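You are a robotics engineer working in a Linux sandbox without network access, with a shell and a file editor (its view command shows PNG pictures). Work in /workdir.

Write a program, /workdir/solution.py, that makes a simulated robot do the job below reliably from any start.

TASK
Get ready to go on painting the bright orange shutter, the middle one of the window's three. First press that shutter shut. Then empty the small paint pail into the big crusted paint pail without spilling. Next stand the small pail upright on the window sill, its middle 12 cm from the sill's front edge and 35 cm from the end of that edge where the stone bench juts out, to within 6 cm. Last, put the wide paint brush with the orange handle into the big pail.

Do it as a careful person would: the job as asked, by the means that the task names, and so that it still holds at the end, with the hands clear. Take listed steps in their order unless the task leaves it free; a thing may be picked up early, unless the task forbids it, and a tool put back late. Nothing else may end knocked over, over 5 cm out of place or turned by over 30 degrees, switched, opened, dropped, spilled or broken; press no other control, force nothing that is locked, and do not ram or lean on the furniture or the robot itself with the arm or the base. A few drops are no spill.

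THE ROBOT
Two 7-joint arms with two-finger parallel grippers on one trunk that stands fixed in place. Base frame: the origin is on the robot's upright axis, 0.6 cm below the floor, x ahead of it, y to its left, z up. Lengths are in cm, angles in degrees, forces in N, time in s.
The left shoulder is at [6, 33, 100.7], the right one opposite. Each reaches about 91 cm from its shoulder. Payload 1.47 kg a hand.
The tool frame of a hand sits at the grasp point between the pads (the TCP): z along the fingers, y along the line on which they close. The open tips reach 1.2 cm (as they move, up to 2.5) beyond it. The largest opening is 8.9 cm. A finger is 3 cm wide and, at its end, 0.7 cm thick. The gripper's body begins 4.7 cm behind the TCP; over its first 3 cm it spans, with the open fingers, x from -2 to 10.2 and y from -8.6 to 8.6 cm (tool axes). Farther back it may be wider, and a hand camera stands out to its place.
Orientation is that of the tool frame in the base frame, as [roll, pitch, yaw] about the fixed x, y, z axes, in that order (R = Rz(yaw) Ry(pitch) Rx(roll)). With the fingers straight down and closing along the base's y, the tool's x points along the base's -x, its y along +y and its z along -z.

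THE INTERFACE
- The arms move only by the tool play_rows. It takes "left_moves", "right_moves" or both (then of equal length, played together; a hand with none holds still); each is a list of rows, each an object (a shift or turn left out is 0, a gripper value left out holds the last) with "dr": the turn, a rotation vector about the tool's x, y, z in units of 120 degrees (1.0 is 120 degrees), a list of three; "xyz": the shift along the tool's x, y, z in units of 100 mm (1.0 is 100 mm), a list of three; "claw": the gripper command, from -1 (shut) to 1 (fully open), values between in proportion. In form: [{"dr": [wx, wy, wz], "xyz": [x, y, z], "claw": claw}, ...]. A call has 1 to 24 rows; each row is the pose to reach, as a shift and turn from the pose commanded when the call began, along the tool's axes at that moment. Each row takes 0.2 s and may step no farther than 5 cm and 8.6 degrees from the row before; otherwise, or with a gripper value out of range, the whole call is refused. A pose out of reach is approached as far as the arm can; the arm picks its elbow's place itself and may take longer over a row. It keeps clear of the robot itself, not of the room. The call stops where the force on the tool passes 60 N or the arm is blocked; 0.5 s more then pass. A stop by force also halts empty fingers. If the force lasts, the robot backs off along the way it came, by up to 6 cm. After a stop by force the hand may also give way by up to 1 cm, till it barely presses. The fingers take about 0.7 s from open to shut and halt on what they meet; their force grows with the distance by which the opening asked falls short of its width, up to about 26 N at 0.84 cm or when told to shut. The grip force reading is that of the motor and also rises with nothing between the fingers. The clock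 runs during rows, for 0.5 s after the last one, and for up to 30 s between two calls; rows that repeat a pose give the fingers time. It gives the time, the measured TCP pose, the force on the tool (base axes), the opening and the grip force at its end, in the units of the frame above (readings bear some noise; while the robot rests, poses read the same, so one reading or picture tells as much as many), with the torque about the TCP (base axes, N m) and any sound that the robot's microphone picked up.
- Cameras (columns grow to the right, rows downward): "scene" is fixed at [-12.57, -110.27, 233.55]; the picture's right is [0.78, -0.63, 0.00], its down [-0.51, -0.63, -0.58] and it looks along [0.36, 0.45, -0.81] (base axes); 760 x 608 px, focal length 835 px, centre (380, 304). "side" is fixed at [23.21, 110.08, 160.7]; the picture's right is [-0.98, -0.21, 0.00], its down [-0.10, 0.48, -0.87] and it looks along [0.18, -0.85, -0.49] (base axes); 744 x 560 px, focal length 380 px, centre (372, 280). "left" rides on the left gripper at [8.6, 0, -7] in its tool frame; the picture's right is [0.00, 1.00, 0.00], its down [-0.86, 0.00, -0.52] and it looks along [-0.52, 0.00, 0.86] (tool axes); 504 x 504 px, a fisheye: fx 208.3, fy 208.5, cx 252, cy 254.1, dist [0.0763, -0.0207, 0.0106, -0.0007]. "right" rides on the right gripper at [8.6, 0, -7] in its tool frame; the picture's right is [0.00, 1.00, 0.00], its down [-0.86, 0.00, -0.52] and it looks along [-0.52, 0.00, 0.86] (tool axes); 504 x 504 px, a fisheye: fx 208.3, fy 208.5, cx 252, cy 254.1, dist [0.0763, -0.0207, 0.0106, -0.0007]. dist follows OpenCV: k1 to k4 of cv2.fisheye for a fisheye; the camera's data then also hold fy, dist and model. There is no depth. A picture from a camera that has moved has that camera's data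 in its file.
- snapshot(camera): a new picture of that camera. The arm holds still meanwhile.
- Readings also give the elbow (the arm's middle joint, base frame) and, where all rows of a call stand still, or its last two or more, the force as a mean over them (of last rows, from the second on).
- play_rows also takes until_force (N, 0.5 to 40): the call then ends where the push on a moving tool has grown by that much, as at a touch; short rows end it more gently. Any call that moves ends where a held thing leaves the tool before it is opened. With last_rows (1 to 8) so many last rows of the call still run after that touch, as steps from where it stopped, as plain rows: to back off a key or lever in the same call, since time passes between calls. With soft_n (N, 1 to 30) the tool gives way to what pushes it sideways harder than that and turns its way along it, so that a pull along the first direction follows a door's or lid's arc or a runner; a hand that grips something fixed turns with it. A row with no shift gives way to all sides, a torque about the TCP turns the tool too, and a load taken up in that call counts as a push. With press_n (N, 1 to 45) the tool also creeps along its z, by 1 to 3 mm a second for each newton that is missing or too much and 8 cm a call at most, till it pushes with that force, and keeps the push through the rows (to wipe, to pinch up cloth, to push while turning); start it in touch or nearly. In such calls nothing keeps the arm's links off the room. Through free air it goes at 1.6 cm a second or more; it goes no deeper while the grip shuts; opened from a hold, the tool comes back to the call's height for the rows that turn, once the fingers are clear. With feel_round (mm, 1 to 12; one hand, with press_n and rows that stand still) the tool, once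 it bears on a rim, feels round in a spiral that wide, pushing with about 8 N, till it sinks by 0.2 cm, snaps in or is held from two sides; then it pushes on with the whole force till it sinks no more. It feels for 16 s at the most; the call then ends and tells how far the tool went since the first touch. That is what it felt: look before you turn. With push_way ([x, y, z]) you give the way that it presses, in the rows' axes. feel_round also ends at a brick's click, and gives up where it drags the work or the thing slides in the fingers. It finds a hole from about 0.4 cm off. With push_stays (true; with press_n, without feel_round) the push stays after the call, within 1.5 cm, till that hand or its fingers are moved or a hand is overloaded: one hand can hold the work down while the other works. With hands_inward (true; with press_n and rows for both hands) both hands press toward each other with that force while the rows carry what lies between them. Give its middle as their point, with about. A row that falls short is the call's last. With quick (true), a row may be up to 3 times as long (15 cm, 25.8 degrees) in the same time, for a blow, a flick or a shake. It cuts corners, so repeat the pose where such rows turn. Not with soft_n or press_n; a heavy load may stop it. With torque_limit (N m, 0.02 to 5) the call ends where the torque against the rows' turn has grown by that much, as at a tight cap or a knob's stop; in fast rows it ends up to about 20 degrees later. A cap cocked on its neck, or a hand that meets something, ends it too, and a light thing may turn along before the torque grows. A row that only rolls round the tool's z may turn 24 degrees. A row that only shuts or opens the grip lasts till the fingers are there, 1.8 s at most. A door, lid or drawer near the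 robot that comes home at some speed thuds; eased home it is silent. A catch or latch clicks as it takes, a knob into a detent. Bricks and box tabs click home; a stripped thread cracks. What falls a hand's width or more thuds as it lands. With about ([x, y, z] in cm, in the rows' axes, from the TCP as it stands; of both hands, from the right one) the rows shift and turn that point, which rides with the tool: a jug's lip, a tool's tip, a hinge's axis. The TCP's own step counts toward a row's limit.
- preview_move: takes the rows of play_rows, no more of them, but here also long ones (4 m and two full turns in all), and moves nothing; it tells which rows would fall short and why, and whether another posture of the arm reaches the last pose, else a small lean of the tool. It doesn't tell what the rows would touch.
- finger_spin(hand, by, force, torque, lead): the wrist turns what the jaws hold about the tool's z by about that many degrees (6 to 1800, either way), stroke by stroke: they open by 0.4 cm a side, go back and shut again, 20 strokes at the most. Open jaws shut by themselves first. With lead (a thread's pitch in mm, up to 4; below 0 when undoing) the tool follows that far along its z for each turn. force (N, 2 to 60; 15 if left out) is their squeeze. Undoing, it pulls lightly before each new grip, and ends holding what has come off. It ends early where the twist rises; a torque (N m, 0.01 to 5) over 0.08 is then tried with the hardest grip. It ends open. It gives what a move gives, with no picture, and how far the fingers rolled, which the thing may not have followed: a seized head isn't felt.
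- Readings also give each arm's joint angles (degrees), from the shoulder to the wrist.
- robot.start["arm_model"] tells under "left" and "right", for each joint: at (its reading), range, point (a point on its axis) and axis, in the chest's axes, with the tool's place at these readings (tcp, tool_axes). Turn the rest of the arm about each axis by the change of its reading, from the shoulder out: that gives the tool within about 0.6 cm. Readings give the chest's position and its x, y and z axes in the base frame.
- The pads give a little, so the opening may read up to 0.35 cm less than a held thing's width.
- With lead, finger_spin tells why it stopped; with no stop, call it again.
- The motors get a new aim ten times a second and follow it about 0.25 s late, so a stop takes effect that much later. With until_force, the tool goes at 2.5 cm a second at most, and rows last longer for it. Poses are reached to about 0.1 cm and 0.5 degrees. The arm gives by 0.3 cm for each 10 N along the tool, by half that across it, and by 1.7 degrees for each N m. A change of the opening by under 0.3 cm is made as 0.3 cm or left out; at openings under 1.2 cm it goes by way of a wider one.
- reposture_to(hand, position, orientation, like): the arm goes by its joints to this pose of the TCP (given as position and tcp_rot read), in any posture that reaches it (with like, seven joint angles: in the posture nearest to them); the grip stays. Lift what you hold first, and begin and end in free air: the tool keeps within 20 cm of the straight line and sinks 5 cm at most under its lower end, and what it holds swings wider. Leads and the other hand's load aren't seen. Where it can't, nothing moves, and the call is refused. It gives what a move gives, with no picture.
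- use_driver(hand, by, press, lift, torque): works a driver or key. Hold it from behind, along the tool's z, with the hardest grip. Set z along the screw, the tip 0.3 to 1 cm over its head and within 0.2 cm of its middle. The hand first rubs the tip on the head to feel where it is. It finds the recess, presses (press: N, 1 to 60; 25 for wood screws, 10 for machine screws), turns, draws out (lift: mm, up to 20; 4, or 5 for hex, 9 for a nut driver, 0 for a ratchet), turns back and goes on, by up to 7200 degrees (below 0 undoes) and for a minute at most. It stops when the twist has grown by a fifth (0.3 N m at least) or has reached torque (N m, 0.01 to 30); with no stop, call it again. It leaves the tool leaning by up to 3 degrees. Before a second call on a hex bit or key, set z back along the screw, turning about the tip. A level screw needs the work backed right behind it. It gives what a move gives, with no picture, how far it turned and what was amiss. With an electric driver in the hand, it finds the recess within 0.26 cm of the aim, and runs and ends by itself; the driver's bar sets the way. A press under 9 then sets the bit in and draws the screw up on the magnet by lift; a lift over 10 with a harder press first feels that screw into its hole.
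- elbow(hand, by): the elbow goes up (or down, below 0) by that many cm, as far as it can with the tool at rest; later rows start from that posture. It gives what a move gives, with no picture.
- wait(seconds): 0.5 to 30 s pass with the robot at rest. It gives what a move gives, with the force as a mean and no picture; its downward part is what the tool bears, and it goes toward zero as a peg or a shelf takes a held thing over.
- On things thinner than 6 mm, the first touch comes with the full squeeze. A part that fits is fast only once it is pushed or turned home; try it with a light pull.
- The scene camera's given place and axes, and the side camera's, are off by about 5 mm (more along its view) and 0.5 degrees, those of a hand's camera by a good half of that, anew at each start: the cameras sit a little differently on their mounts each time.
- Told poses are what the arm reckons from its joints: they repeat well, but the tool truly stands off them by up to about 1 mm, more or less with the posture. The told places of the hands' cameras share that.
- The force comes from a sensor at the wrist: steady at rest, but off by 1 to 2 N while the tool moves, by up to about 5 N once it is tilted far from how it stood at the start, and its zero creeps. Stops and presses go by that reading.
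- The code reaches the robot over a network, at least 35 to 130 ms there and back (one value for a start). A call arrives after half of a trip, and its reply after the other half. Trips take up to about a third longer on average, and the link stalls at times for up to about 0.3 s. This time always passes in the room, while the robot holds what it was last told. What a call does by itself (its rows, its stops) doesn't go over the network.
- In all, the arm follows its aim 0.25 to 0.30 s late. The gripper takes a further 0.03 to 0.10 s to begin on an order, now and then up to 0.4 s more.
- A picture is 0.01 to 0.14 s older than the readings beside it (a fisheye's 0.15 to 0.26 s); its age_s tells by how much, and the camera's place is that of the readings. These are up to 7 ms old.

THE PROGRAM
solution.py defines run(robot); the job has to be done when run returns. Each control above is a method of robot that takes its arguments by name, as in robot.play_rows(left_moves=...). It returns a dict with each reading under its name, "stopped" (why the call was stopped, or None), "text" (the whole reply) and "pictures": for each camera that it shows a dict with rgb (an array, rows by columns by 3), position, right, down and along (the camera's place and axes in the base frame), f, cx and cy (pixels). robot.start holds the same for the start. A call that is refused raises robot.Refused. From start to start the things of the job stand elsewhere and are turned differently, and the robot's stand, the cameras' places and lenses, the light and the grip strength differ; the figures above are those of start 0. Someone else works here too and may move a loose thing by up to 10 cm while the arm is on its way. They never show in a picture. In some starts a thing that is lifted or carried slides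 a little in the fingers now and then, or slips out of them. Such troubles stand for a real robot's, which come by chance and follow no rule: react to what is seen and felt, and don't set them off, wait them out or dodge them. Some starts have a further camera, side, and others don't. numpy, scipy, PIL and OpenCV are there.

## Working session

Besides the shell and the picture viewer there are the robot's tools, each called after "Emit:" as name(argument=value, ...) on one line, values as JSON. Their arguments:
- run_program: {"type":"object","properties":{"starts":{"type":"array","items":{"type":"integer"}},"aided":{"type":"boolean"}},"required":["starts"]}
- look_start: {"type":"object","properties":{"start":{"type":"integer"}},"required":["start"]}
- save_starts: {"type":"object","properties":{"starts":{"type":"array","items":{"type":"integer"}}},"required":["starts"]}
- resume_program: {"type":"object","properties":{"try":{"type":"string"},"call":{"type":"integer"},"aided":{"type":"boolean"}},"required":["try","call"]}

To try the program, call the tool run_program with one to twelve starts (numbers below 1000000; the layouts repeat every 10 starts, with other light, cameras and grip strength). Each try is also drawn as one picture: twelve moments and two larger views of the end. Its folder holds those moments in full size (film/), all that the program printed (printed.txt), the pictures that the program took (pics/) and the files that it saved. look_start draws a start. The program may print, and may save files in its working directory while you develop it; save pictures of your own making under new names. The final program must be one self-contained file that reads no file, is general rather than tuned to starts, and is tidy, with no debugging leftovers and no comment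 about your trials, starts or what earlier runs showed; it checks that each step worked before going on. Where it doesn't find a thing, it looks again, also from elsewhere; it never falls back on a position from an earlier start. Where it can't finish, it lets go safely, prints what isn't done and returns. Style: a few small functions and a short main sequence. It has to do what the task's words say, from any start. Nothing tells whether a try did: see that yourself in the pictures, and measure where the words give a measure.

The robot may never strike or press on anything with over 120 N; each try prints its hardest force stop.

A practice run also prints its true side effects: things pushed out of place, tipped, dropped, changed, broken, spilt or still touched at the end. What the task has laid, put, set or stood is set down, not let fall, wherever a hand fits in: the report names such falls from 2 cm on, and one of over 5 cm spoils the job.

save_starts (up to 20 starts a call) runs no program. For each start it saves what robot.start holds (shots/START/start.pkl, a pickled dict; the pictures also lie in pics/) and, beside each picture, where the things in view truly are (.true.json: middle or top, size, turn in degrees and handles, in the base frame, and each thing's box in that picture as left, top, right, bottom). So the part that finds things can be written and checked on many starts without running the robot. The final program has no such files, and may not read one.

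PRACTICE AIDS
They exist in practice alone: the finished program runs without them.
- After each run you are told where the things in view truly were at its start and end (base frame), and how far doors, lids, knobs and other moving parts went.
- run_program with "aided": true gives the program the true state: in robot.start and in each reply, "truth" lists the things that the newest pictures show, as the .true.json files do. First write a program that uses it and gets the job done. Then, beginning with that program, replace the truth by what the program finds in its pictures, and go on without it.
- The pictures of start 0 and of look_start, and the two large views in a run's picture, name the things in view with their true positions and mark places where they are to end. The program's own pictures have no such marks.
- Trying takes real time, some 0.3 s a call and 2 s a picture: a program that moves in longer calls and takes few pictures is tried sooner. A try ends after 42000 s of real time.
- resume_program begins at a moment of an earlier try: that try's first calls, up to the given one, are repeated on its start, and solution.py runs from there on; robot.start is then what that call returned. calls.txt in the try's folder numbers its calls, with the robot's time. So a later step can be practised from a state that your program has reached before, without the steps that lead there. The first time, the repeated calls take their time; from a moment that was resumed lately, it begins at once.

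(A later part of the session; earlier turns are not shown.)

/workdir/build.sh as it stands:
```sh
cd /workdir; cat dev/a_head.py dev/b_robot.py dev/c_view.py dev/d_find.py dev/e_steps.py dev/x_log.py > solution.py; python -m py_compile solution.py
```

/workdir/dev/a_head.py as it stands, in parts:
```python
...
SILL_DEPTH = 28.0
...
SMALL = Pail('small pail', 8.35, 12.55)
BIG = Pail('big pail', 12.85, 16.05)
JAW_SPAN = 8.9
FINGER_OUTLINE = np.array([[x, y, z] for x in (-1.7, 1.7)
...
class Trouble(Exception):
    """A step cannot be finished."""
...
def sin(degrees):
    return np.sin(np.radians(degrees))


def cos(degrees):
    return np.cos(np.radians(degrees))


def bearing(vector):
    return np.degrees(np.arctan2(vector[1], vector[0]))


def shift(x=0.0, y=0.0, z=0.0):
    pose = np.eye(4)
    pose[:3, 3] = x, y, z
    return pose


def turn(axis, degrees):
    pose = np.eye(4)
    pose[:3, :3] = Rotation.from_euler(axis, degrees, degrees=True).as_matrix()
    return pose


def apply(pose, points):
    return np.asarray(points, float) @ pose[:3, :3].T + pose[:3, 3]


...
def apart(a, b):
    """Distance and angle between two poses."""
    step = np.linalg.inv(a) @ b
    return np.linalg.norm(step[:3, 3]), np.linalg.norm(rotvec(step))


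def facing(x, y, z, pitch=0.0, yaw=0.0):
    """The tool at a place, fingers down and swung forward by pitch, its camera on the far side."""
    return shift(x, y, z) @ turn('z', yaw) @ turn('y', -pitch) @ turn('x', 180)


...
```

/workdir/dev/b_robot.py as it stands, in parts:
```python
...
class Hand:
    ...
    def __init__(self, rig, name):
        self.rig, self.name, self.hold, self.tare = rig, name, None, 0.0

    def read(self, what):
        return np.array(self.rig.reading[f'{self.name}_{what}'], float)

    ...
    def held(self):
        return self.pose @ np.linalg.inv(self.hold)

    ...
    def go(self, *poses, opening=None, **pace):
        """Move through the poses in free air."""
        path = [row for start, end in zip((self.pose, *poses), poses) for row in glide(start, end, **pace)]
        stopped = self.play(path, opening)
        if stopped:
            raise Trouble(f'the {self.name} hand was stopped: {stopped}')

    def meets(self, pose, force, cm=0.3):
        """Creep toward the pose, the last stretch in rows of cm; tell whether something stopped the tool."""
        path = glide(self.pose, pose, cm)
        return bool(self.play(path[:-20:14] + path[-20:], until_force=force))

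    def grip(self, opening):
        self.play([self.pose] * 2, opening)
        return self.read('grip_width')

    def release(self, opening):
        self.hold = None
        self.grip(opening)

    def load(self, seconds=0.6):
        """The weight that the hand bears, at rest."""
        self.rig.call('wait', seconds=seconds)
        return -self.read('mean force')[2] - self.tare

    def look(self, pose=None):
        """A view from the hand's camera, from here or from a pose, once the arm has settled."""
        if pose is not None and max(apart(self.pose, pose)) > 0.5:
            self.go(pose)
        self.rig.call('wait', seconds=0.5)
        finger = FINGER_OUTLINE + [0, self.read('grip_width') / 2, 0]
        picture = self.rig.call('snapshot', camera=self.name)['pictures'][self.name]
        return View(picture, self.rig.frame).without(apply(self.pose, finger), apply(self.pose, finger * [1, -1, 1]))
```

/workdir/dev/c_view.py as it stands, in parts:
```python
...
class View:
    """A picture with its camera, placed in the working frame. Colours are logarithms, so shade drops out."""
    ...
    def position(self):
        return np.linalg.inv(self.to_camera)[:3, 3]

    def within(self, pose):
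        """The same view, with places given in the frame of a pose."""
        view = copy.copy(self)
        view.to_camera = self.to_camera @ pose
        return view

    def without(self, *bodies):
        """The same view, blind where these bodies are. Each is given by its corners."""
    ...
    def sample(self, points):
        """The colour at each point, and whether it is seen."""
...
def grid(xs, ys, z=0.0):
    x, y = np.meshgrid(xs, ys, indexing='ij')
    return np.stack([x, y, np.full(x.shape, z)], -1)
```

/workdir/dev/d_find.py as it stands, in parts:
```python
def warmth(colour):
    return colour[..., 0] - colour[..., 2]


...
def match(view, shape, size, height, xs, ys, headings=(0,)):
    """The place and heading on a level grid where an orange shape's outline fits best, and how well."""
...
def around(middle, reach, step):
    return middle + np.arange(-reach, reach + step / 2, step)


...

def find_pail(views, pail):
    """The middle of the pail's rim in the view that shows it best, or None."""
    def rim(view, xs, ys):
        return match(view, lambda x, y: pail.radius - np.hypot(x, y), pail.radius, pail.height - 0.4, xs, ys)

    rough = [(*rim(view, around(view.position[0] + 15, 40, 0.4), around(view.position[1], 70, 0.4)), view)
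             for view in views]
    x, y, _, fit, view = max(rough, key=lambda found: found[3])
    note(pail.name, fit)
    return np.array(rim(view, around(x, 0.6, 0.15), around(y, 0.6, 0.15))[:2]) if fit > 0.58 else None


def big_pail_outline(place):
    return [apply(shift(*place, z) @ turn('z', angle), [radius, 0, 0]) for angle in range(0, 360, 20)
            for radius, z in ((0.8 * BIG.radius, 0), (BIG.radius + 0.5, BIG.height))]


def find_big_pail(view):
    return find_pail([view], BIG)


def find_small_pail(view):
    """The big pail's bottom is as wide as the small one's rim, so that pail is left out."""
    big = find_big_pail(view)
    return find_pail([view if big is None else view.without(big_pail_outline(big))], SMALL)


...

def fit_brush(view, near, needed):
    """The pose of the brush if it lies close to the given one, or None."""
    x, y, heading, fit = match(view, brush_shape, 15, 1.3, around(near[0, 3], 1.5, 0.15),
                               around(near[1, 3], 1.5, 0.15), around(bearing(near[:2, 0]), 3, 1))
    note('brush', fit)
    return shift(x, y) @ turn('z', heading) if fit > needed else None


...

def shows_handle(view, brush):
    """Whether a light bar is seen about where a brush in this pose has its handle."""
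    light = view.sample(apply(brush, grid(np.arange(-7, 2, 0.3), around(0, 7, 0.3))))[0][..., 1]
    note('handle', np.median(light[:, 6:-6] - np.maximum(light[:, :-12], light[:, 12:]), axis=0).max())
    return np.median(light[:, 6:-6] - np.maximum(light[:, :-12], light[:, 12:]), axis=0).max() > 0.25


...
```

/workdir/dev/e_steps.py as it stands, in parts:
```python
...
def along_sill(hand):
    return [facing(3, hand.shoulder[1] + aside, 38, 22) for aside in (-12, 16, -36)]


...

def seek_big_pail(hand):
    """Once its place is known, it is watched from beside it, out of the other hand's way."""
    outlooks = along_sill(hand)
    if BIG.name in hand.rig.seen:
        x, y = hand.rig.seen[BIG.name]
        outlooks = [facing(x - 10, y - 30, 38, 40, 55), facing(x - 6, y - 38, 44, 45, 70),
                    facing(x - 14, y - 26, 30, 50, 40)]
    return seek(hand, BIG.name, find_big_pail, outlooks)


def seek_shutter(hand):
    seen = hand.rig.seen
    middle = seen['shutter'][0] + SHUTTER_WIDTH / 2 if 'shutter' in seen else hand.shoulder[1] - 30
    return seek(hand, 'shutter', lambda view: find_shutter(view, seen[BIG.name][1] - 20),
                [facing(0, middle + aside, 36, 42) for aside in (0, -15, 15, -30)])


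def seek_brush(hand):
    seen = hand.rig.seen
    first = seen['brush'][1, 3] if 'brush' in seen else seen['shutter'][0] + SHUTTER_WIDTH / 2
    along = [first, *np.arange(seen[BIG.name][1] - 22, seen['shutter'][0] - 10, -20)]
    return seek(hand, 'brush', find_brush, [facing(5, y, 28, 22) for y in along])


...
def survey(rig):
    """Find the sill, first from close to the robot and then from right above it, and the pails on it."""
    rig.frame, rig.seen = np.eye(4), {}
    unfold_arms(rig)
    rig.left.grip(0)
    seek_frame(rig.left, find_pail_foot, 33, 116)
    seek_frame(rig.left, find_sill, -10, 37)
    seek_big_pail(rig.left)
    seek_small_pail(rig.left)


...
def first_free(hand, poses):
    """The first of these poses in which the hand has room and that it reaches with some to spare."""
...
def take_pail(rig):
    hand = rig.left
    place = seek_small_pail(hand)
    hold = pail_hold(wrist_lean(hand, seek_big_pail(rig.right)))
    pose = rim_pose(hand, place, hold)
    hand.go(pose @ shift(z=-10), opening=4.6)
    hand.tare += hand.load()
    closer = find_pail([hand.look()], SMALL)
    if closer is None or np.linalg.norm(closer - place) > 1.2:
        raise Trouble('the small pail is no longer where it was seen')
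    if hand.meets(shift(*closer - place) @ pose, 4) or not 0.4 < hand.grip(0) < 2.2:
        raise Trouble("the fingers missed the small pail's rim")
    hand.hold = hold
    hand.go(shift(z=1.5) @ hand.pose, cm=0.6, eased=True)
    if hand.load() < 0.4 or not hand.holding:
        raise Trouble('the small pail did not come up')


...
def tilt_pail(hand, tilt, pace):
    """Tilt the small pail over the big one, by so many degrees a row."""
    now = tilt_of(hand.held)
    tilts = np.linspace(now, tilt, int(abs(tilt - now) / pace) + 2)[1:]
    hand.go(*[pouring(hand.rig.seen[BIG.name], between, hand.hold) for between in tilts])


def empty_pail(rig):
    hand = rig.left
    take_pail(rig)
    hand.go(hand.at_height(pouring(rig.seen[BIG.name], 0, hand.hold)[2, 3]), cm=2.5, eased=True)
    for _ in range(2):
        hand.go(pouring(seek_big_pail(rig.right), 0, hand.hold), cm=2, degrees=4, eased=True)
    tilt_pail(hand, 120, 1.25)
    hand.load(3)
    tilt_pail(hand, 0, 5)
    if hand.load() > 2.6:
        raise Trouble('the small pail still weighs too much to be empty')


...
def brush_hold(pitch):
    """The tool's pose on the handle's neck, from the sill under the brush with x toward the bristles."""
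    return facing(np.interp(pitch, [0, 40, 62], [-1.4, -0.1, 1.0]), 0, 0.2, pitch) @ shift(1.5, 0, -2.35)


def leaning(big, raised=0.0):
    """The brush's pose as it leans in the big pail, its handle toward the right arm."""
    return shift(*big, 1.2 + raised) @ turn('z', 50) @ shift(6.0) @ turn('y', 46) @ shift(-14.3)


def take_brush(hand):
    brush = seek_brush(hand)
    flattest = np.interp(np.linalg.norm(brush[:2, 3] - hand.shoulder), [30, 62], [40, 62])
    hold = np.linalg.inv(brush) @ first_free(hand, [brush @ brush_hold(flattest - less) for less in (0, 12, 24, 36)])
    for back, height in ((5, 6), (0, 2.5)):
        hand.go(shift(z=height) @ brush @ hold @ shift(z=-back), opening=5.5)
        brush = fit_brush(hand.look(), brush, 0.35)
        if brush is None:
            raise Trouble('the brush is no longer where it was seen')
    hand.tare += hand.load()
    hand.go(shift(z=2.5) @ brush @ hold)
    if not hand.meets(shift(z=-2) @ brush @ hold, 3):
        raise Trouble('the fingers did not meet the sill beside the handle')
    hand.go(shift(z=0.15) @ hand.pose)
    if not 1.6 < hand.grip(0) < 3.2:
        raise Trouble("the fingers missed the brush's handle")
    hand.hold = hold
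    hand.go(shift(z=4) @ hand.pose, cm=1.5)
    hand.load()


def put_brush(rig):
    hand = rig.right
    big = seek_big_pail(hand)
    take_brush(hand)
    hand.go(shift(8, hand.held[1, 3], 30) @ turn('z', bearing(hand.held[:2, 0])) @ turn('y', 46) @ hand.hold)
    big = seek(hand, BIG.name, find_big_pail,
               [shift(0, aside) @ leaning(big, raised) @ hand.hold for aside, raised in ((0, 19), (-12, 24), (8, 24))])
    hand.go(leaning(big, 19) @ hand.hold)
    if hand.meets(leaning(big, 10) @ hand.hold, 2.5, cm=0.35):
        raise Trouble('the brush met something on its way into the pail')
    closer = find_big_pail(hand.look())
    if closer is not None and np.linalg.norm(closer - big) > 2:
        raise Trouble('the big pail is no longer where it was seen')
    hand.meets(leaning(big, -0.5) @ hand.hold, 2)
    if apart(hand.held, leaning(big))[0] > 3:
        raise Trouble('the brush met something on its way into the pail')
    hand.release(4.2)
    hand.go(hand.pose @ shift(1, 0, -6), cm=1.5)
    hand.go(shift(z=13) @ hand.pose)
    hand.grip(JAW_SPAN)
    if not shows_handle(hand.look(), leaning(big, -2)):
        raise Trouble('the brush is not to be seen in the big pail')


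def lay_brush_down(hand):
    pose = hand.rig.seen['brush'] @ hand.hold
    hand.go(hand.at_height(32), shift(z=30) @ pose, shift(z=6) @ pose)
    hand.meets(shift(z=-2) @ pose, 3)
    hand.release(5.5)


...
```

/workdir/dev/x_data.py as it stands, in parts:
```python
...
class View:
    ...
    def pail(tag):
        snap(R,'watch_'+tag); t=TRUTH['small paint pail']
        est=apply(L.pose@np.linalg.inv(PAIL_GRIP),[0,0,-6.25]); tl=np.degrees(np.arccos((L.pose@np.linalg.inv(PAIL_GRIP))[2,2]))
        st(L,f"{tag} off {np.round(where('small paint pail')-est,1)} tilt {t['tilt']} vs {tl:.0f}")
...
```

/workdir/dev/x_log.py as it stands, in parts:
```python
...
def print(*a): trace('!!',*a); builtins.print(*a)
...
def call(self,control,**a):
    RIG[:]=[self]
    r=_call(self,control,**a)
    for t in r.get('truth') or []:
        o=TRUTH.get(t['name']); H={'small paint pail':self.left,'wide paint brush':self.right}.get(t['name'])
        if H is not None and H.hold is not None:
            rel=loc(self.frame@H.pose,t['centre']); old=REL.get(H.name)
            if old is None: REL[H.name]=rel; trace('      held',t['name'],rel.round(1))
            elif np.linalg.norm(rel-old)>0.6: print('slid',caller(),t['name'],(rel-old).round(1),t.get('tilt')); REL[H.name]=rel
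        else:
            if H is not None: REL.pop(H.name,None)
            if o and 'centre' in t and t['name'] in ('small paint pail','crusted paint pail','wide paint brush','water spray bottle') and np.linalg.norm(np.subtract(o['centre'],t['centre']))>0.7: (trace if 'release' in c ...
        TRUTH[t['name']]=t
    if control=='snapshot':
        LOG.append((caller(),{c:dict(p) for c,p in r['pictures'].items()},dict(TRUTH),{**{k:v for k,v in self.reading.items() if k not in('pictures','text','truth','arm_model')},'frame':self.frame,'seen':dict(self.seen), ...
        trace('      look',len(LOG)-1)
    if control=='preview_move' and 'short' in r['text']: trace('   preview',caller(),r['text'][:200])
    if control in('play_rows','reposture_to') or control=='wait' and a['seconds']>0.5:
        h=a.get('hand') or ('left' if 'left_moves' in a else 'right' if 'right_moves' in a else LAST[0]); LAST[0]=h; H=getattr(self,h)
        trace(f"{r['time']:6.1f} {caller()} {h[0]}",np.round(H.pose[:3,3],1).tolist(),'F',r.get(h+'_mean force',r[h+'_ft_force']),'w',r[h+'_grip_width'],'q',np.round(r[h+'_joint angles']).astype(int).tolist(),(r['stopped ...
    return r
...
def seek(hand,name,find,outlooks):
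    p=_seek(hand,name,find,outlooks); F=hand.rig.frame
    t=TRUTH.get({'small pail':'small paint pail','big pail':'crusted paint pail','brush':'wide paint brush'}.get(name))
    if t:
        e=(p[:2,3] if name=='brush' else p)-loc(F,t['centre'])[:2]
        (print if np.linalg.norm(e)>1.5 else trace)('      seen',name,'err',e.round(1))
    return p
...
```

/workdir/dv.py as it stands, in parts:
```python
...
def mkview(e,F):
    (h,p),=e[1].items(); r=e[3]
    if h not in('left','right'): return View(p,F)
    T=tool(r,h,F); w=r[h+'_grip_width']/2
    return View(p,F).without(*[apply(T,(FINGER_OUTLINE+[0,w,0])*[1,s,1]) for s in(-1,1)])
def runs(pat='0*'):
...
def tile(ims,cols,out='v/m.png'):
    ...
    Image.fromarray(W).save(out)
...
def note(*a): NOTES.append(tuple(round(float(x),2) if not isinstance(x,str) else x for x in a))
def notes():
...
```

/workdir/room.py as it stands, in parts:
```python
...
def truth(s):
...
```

```bash
cd /workdir && python - <<'E'
p='dev/d_find.py'; s=open(p).read()
a=s.index('def fit_brush'); b=s.index('def shows_handle')
s=s[:a]+'''def fit_brush(view, near):
    """The pose of the brush if it lies close to the given one, or None. Its bristles are warmer than its ferrule."""
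    x, y, heading, _ = match(view, brush_shape, 15, 1.3, around(near[0, 3], 1.5, 0.15),
                             around(near[1, 3], 1.5, 0.15), around(bearing(near[:2, 0]), 3, 1))
    brush = shift(x, y) @ turn('z', heading)
    bristles, ferrule = (warmth(view.sample(apply(brush, grid(around(along, 1.2, 0.3), around(0, 2.4, 0.3), 1.3)))[0])
                         for along in (10.5, 7))
    note('head', np.mean(bristles - ferrule))
    return brush if np.mean(bristles - ferrule) > 0.3 else None


def find_brush(view):
    """The pose of the brush wherever it lies on the sill, or None."""
    x, y, heading, fit = match(view, brush_shape, 15, 1.3, np.arange(-3, SILL_DEPTH - 5, 0.3),
                               around(view.position[1], 30, 0.3), range(-180, 180, 4))
    note('brush', fit)
    return fit_brush(view, shift(x, y) @ turn('z', heading)) if fit > 0.52 else None


'''+s[b:]
open(p,'w').write(s)
E
cat > v16.py <<'E'
from dv import *
import sys
rng=np.random.default_rng(0); FA=[]
for n,L,s,F in runs(sys.argv[1]):
    out=[]; b=None
    for e in [e for e in L if 'take_brush' in e[0]][:3]:
        F=e[3]['frame']; t=e[2]['wide paint brush']; B=shift(*apply(np.linalg.inv(F),t['centre'])[:2])@turn('z',t['yaw']-bearing(F[:2,0])); v=mkview(e,F)
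        b=find_brush(v) if b is None else fit_brush(v,b); D=np.linalg.inv(B)@b
        out.append('%5.1f %5.1f %3d %s'%(D[0,3],D[1,3],bearing(D[:2,0]),[x[1] for x in notes()]))
    if out:
        for k in range(8):
            r=rng.uniform(3,10); a=rng.uniform(0,360); q=fit_brush(v,shift(r*cos(a),r*sin(a))@B@turn('z',rng.uniform(-15,15)))
            if q is not None: FA.append((round(r,1),(np.linalg.inv(B)@q)[:2,3].round(1).tolist(),notes()[-1][1]))
        notes(); print(n[9:].rjust(2),' | '.join(out))
print(FA)
E
python v16.py '01*'
```

```text
20   0.3  -0.3   0 [0.81, 0.86] |   0.6  -0.2   0 [0.84] |   0.6  -0.2   0 [0.87]
26   0.1  -0.1   1 [0.8, 0.81] |   0.4   0.1   1 [0.82] |   0.3  -0.1   2 [0.83]
 4  -0.1  -0.3   0 [0.88, 0.97] |  -0.1  -0.2   0 [0.88] |  -0.1  -0.3   0 [0.91]
30   0.3  -0.1   0 [0.84, 0.71] |   0.2   0.1   0 [0.69] |   0.3  -0.1   1 [0.71]
31   0.3  -0.5   1 [0.81, 0.9] |   0.4  -0.2   1 [0.86] |   0.4  -0.2   1 [0.89]
33  -0.2  -0.1   1 [0.79, 0.77] |   0.0  -0.4   1 [0.75] |   0.1  -0.6   2 [0.72]
36   0.0  -0.2   1 [0.88, 0.9] |   0.2  -0.1   1 [0.89] |   0.2  -0.1   1 [0.92]
 8  -0.2  -0.1   0 [0.88, 0.92] |  -0.1  -0.1   0 [0.91] |  -0.1  -0.3   1 [0.92]
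32   0.7   0.1   0 [0.85, 0.8] |   1.1   0.2   0 [0.76] |   0.9   0.2   1 [0.78]
35   0.5   0.0   1 [0.78, 0.95] |   0.8  -1.8   0 [0.7] |   0.7  -0.0   2 [0.93]
37  -0.0   0.1   0 [0.87, 0.93] |  -0.1  -0.1   1 [0.91] |  -0.1  -0.1   1 [0.96]
39   0.4  -0.1   0 [0.81, 0.62] |   0.7  -0.2   0 [0.59] |   0.5  -0.2   1 [0.61]
40  -0.1  -0.3   0 [0.93, 1.09] |   0.2  -0.3   0 [1.02] |   0.2  -0.4   1 [1.08]
43   0.1  -0.5   1 [0.91, 0.98] |  -0.0  -0.1   1 [0.96] |  -0.0  -0.1   1 [0.98]
44   0.3  -0.5   0 [0.71, 0.6] |   0.3  -0.2   0 [0.52] |   0.4  -0.2   0 [0.54]
46   0.4  -0.1   1 [0.8, 0.67] |   0.5   0.2   1 [0.68] |   0.5   0.2   1 [0.68]
48  -0.0   0.4   1 [0.92, 0.85] |  -0.1   0.3   0 [0.87] |  -0.2   0.2   1 [0.88]
[(7.5, [2.6, 6.0], 0.3), (3.1, [0.9, -2.4], 0.84), (4.2, [0.7, -2.9], 0.57), (3.9, [-1.2, -1.5], 0.34), (6.4, [1.7, -4.0], 0.5), (3.6, [-0.3, -1.7], 0.95), (3.7, [-1.5, -0.5], 0.36), (4.0, [1.2, -3.1], 0.77), (3.3, [-0.7, -1.6], 0.63), (3.5, [0.4, -1.8], 0.43), (3.1, [0.3, 2.1], 0.87), (3.4, [-0.5, 1.2], 0.8), (4.2, [0.4, 4.4], 0.49), (3.5, [1.5, -0.8], 0.77), (4.3, [1.2, -3.4], 0.41), (3.8, [-0.0, 3.4], 0.41), (6.7, [-0.5, -6.3], 0.37), (4.3, [0.2, -2.8], 0.68), (4.6, [-0.3, -3.4], 0.36), (6.3, [-0.2, -4.9], 0.36)]
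```

```bash
cd /workdir && python - <<'E'
p='dev/d_find.py'; s=open(p).read()
a=s.index('def fit_brush'); b=s.index('def shows_handle')
s=s[:a]+'''def brush_patch(view, brush, middle, half_length, half_width):
    """The colours of a patch on the brush, along it by across it."""
    return view.sample(apply(brush, grid(around(middle, half_length, 0.3), around(0, half_width, 0.3), 1.3)))[0]


def find_brush(view):
    """The pose of the brush wherever it lies on the sill, or None. Its bristles are warmer than its ferrule."""
    outline = view, brush_shape, 15, 1.3
    x, y, heading, fit = match(*outline, np.arange(-3, SILL_DEPTH - 5, 0.3), around(view.position[1], 30, 0.3),
                               range(-180, 180, 4))
    x, y, heading, _ = match(*outline, around(x, 0.6, 0.15), around(y, 0.6, 0.15), around(heading, 3, 1))
    brush = shift(x, y) @ turn('z', heading)
    bristles, ferrule = (warmth(brush_patch(view, brush, middle, 1.2, 2.4)).mean() for middle in (10.5, 7))
    note('brush', fit, bristles - ferrule)
    return brush if fit > 0.52 and bristles - ferrule > 0.25 else None


def brush_stayed(brush, before, after):
    """Whether a later view shows the brush's head where an earlier one did."""
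    head, wider = warmth(brush_patch(before, brush, 9, 6, 3.6)), warmth(brush_patch(after, brush, 9, 7.2, 4.5))
    note('stayed', cv2.matchTemplate(wider, head, cv2.TM_CCOEFF_NORMED).max())
    return cv2.matchTemplate(wider, head, cv2.TM_CCOEFF_NORMED).max() > 0.75


'''+s[b:]
s=s.replace("view.sample(apply(brush, grid(np.arange(-7, 2, 0.3), around(0, 7, 0.3))))[0][..., 1]","brush_patch(view, brush, -2.5, 4.5, 7)[..., 1]")
open(p,'w').write(s)
E
cat > v16.py <<'E'
from dv import *
import sys
rng=np.random.default_rng(0); FA=[]; T=[]
for n,L,s,F in runs(sys.argv[1]):
    E=[e for e in L if 'take_brush' in e[0]][:3]
    if not E: continue
    F=E[0][3]['frame']; V=[mkview(e,F) for e in E]; b=find_brush(V[0]); notes()
    for v in V[1:]: brush_stayed(b,V[0],v)
    T.append([x[1] for x in notes()])
    for k in range(100):
        r=rng.uniform(1.8,10); a=rng.uniform(0,360); brush_stayed(b,V[0],V[2].within(shift(r*cos(a),r*sin(a)))); FA.append((notes()[0][1],round(r,1)))
print(T); print(sorted(FA)[-10:])
E
python v16.py '01*'
```

```text
[[0.94, 0.93], [0.95, 0.95], [0.92, 0.92], [0.92, 0.91], [0.93, 0.91], [0.88, 0.88], [0.95, 0.95], [0.96, 0.95], [0.91, 0.9], [0.92, 0.92], [0.92, 0.91], [0.91, 0.9], [0.93, 0.93], [0.93, 0.92], [0.87, 0.87], [0.93, 0.92], [0.95, 0.94]]
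[(0.85, 1.9), (0.86, 1.8), (0.86, 1.9), (0.86, 1.9), (0.86, 2.0), (0.87, 2.2), (0.88, 1.9), (0.88, 2.1), (0.9, 1.8), (0.91, 1.9)]
```

```bash
cd /workdir && python - <<'E'
p='dev/d_find.py'; s=open(p).read()
a=s.index('def brush_stayed'); b=s.index('def shows_handle')
s=s[:a]+'''def brush_drift(brush, before, after):
    """How far from its place in an earlier view the brush's head is found in a later one."""
    head, wider = warmth(brush_patch(before, brush, 9, 6, 3.6)), warmth(brush_patch(after, brush, 9, 12, 9.6))
    likeness = cv2.matchTemplate(wider, head, cv2.TM_CCOEFF_NORMED)
    best = np.unravel_index(likeness.argmax(), likeness.shape)
    return 0.3 * np.linalg.norm(np.subtract(best, np.array(likeness.shape) // 2))


'''+s[b:]
open(p,'w').write(s)
s=open('v16.py').read()
a=s.index("    for v in V[1:]")
s=s[:a]+'''    T.append([float(brush_drift(b,V[0],v).round(1)) for v in V[1:]])
    for k in range(100):
        r=rng.uniform(1.8,10); a=rng.uniform(0,360)
        if brush_drift(b,V[0],V[2].within(shift(r*cos(a),r*sin(a))))<1.2: FA.append(round(r,1))
print(T); print(FA)
'''
open('v16.py','w').write(s)
E
python v16.py '01*'
cat > v17.py <<'E'
from dv import *
ims=[]
for pat in ('012_start46','012_start44','012_start37','011_start31'):
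  for n,L,s,F in runs(pat):
    E=[e for e in L if 'empty_pail/seek_big' in e[0]]
    ims+=[cv2.resize(list(e[1].values())[0]['rgb'],(400,400))[:330] for e in E[1:2]]
tile(ims,4)
E
python v17.py
```

```text
[[0.3, 0.3], [0.4, 0.3], [0.3, 0.3], [0.4, 0.3], [0.3, 0.3], [0.0, 0.3], [0.0, 0.0], [0.0, 0.0], [0.3, 0.0], [0.3, 0.0], [0.3, 0.0], [0.3, 0.0], [0.3, 0.0], [0.4, 0.4], [0.3, 0.4], [0.3, 0.3], [0.3, 0.3]]
[8.3, 8.6, 8.5]
```

View /workdir/v/m.png

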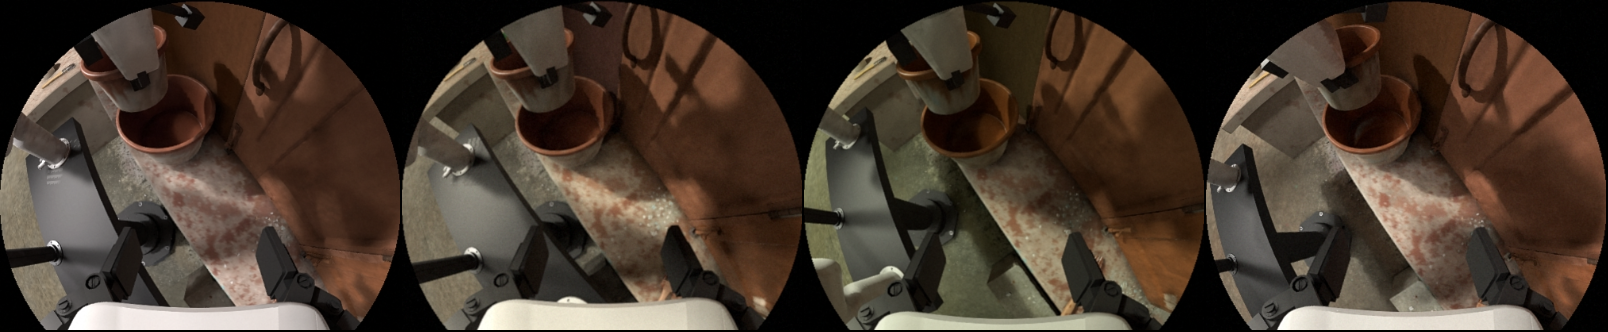

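```bash
cd /workdir && python - <<'E'
p='dev/d_find.py'; s=open(p).read()
a=s.index('def find_pail(views'); b=s.index('def big_pail_outline')
s=s[:a]+'''def find_pail(views, pail, last=None):
    """The middle of the pail's rim in the view that shows it best, or None. Where it last was, a part will do."""
    def rim(view, xs, ys):
        return match(view, lambda x, y: pail.radius - np.hypot(x, y), pail.radius, pail.height - 0.4, xs, ys)

    rough = [(*rim(view, around(view.position[0] + 15, 40, 0.4), around(view.position[1], 70, 0.4)), view)
             for view in views]
    x, y, _, fit, view = max(rough, key=lambda found: found[3])
    place = np.array(rim(view, around(x, 0.6, 0.15), around(y, 0.6, 0.15))[:2])
    stayed = last is not None and np.linalg.norm(place - last) < 2
    note(pail.name, fit)
    return place if fit > (0.35 if stayed else 0.58) else None


'''+s[b:]
s=s.replace('''def find_big_pail(view):
    return find_pail([view], BIG)


''','').replace("big = find_big_pail(view)","big = find_pail([view], BIG)")
open(p,'w').write(s)
p='dev/b_robot.py'; s=open(p).read()
s=s.replace("self.hold, self.tare = rig, name, None, 0.0","self.hold, self.view, self.tare = rig, name, None, None, 0.0")
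s=s.replace("        return View(picture, self.rig.frame).without(apply(self.pose, finger), apply(self.pose, finger * [1, -1, 1]))","        self.view = View(picture, self.rig.frame).without(*apply(self.pose, [finger, finger * [1, -1, 1]]))\n        return self.view")
open(p,'w').write(s)
p='dev/e_steps.py'; s=open(p).read()
a=s.index('def seek_big_pail'); b=s.index('def seek_shutter')
s=s[:a]+'''def seek_big_pail(hand, outlooks):
    last = hand.rig.seen.get(BIG.name)
    return seek(hand, BIG.name, lambda view: find_pail([view], BIG, last), outlooks)


def watch_big_pail(rig):
    """The right hand looks at it from the side, out of the left one's way."""
    x, y = rig.seen[BIG.name]
    return seek_big_pail(rig.right, [facing(x - 10, y - 30, 38, 40, 55), facing(x - 6, y - 38, 44, 45, 70),
                                     facing(x - 14, y - 30, 30, 50, 40)])


'''+s[b:]
s=s.replace("seek_big_pail(rig.left)","seek_big_pail(rig.left, along_sill(rig.left))").replace("seek_big_pail(rig.right)","watch_big_pail(rig)").replace("big = seek_big_pail(hand)\n","big = watch_big_pail(rig)\n")
s=s.replace("closer = find_pail([hand.look()], SMALL)","closer = find_pail([hand.look()], SMALL, place)")
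a=s.index('def leaning'); b=s.index('def lay_brush_down')
s=s[:a]+'''def leaning(big, raised=0.0):
    """The brush's pose as it leans in the big pail, its handle toward the right arm."""
    return shift(*big, 0.3 + raised) @ turn('z', 50) @ shift(6.8) @ turn('y', BRUSH_SLOPE) @ shift(-14.3)


def take_brush(hand):
    brush = seek_brush(hand)
    first_view = hand.view
    flattest = np.interp(np.linalg.norm(brush[:2, 3] - hand.shoulder), [30, 62], [40, 62])
    pose = first_free(hand, [brush @ brush_hold(flattest - less) for less in (0, 12, 24, 36)])
    for back, height in ((4, 8), (0, 2.8)):
        hand.go(shift(z=height) @ pose @ shift(z=-back), opening=5.5)
        if brush_drift(brush, first_view, hand.look()) > 1.2:
            raise Trouble('the brush is no longer where it was seen')
    if not hand.meets(shift(z=-2) @ pose, 3):
        raise Trouble('the fingers did not meet the sill beside the handle')
    hand.go(shift(z=0.15) @ hand.pose)
    if not 1.6 < hand.grip(0) < 3.2:
        raise Trouble("the fingers missed the brush's handle")
    hand.hold = np.linalg.inv(brush) @ pose
    hand.go(shift(z=4) @ hand.pose, cm=1.5)
    hand.look()


def put_brush(rig):
    hand = rig.right
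    big = watch_big_pail(rig)
    take_brush(hand)
    hand.go(shift(8, hand.held[1, 3], 30) @ turn('z', bearing(hand.held[:2, 0])) @ turn('y', BRUSH_SLOPE) @ hand.hold)
    big = seek_big_pail(hand, [shift(0, aside) @ leaning(big, raised) @ hand.hold
                               for aside, raised in ((0, 20), (-12, 25), (8, 25))])
    hand.go(leaning(big, 20) @ hand.hold)
    if hand.meets(leaning(big, 11) @ hand.hold, 2.5, cm=0.35):
        raise Trouble('the brush met something on its way into the pail')
    closer = find_pail([hand.look()], BIG, big)
    if closer is None or np.linalg.norm(closer - big) > 2:
        raise Trouble('the big pail is no longer where it was seen')
    hand.meets(leaning(big, -1.5) @ hand.hold, 1.5)
    if apart(hand.held, leaning(big))[0] > 3:
        raise Trouble('the brush met something on its way into the pail')
    hand.release(4.2)
    hand.go(hand.pose @ shift(1, 0, -6), cm=1.5)
    hand.go(shift(z=14) @ hand.pose)
    hand.grip(JAW_SPAN)
    if not shows_handle(hand.look(), leaning(big, -1.5)):
        raise Trouble('the brush is not to be seen in the big pail')


'''+s[b:]
s=s.replace("    if hand.load() < 0.4 or not hand.holding:","    hand.look()\n    if hand.load() < 0.4 or not hand.holding:")
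s=s.replace("    tilt_pail(hand, 120, 1.25)","    hand.look()\n    tilt_pail(hand, 120, 1.25)")
open(p,'w').write(s)
p='dev/a_head.py'; s=open(p).read()
s=s.replace("JAW_SPAN = 8.9","BRUSH_SLOPE = 41\nJAW_SPAN = 8.9")
open(p,'w').write(s)
p='dev/x_log.py'; s=open(p).read()
s=s.replace("np.linalg.norm(rel-old)>0.6","np.linalg.norm(rel-old)>1.15").replace("t['centre']))>0.7","t['centre']))>1.0")
open(p,'w').write(s)
E
sh build.sh
```

```text
(no output)
```

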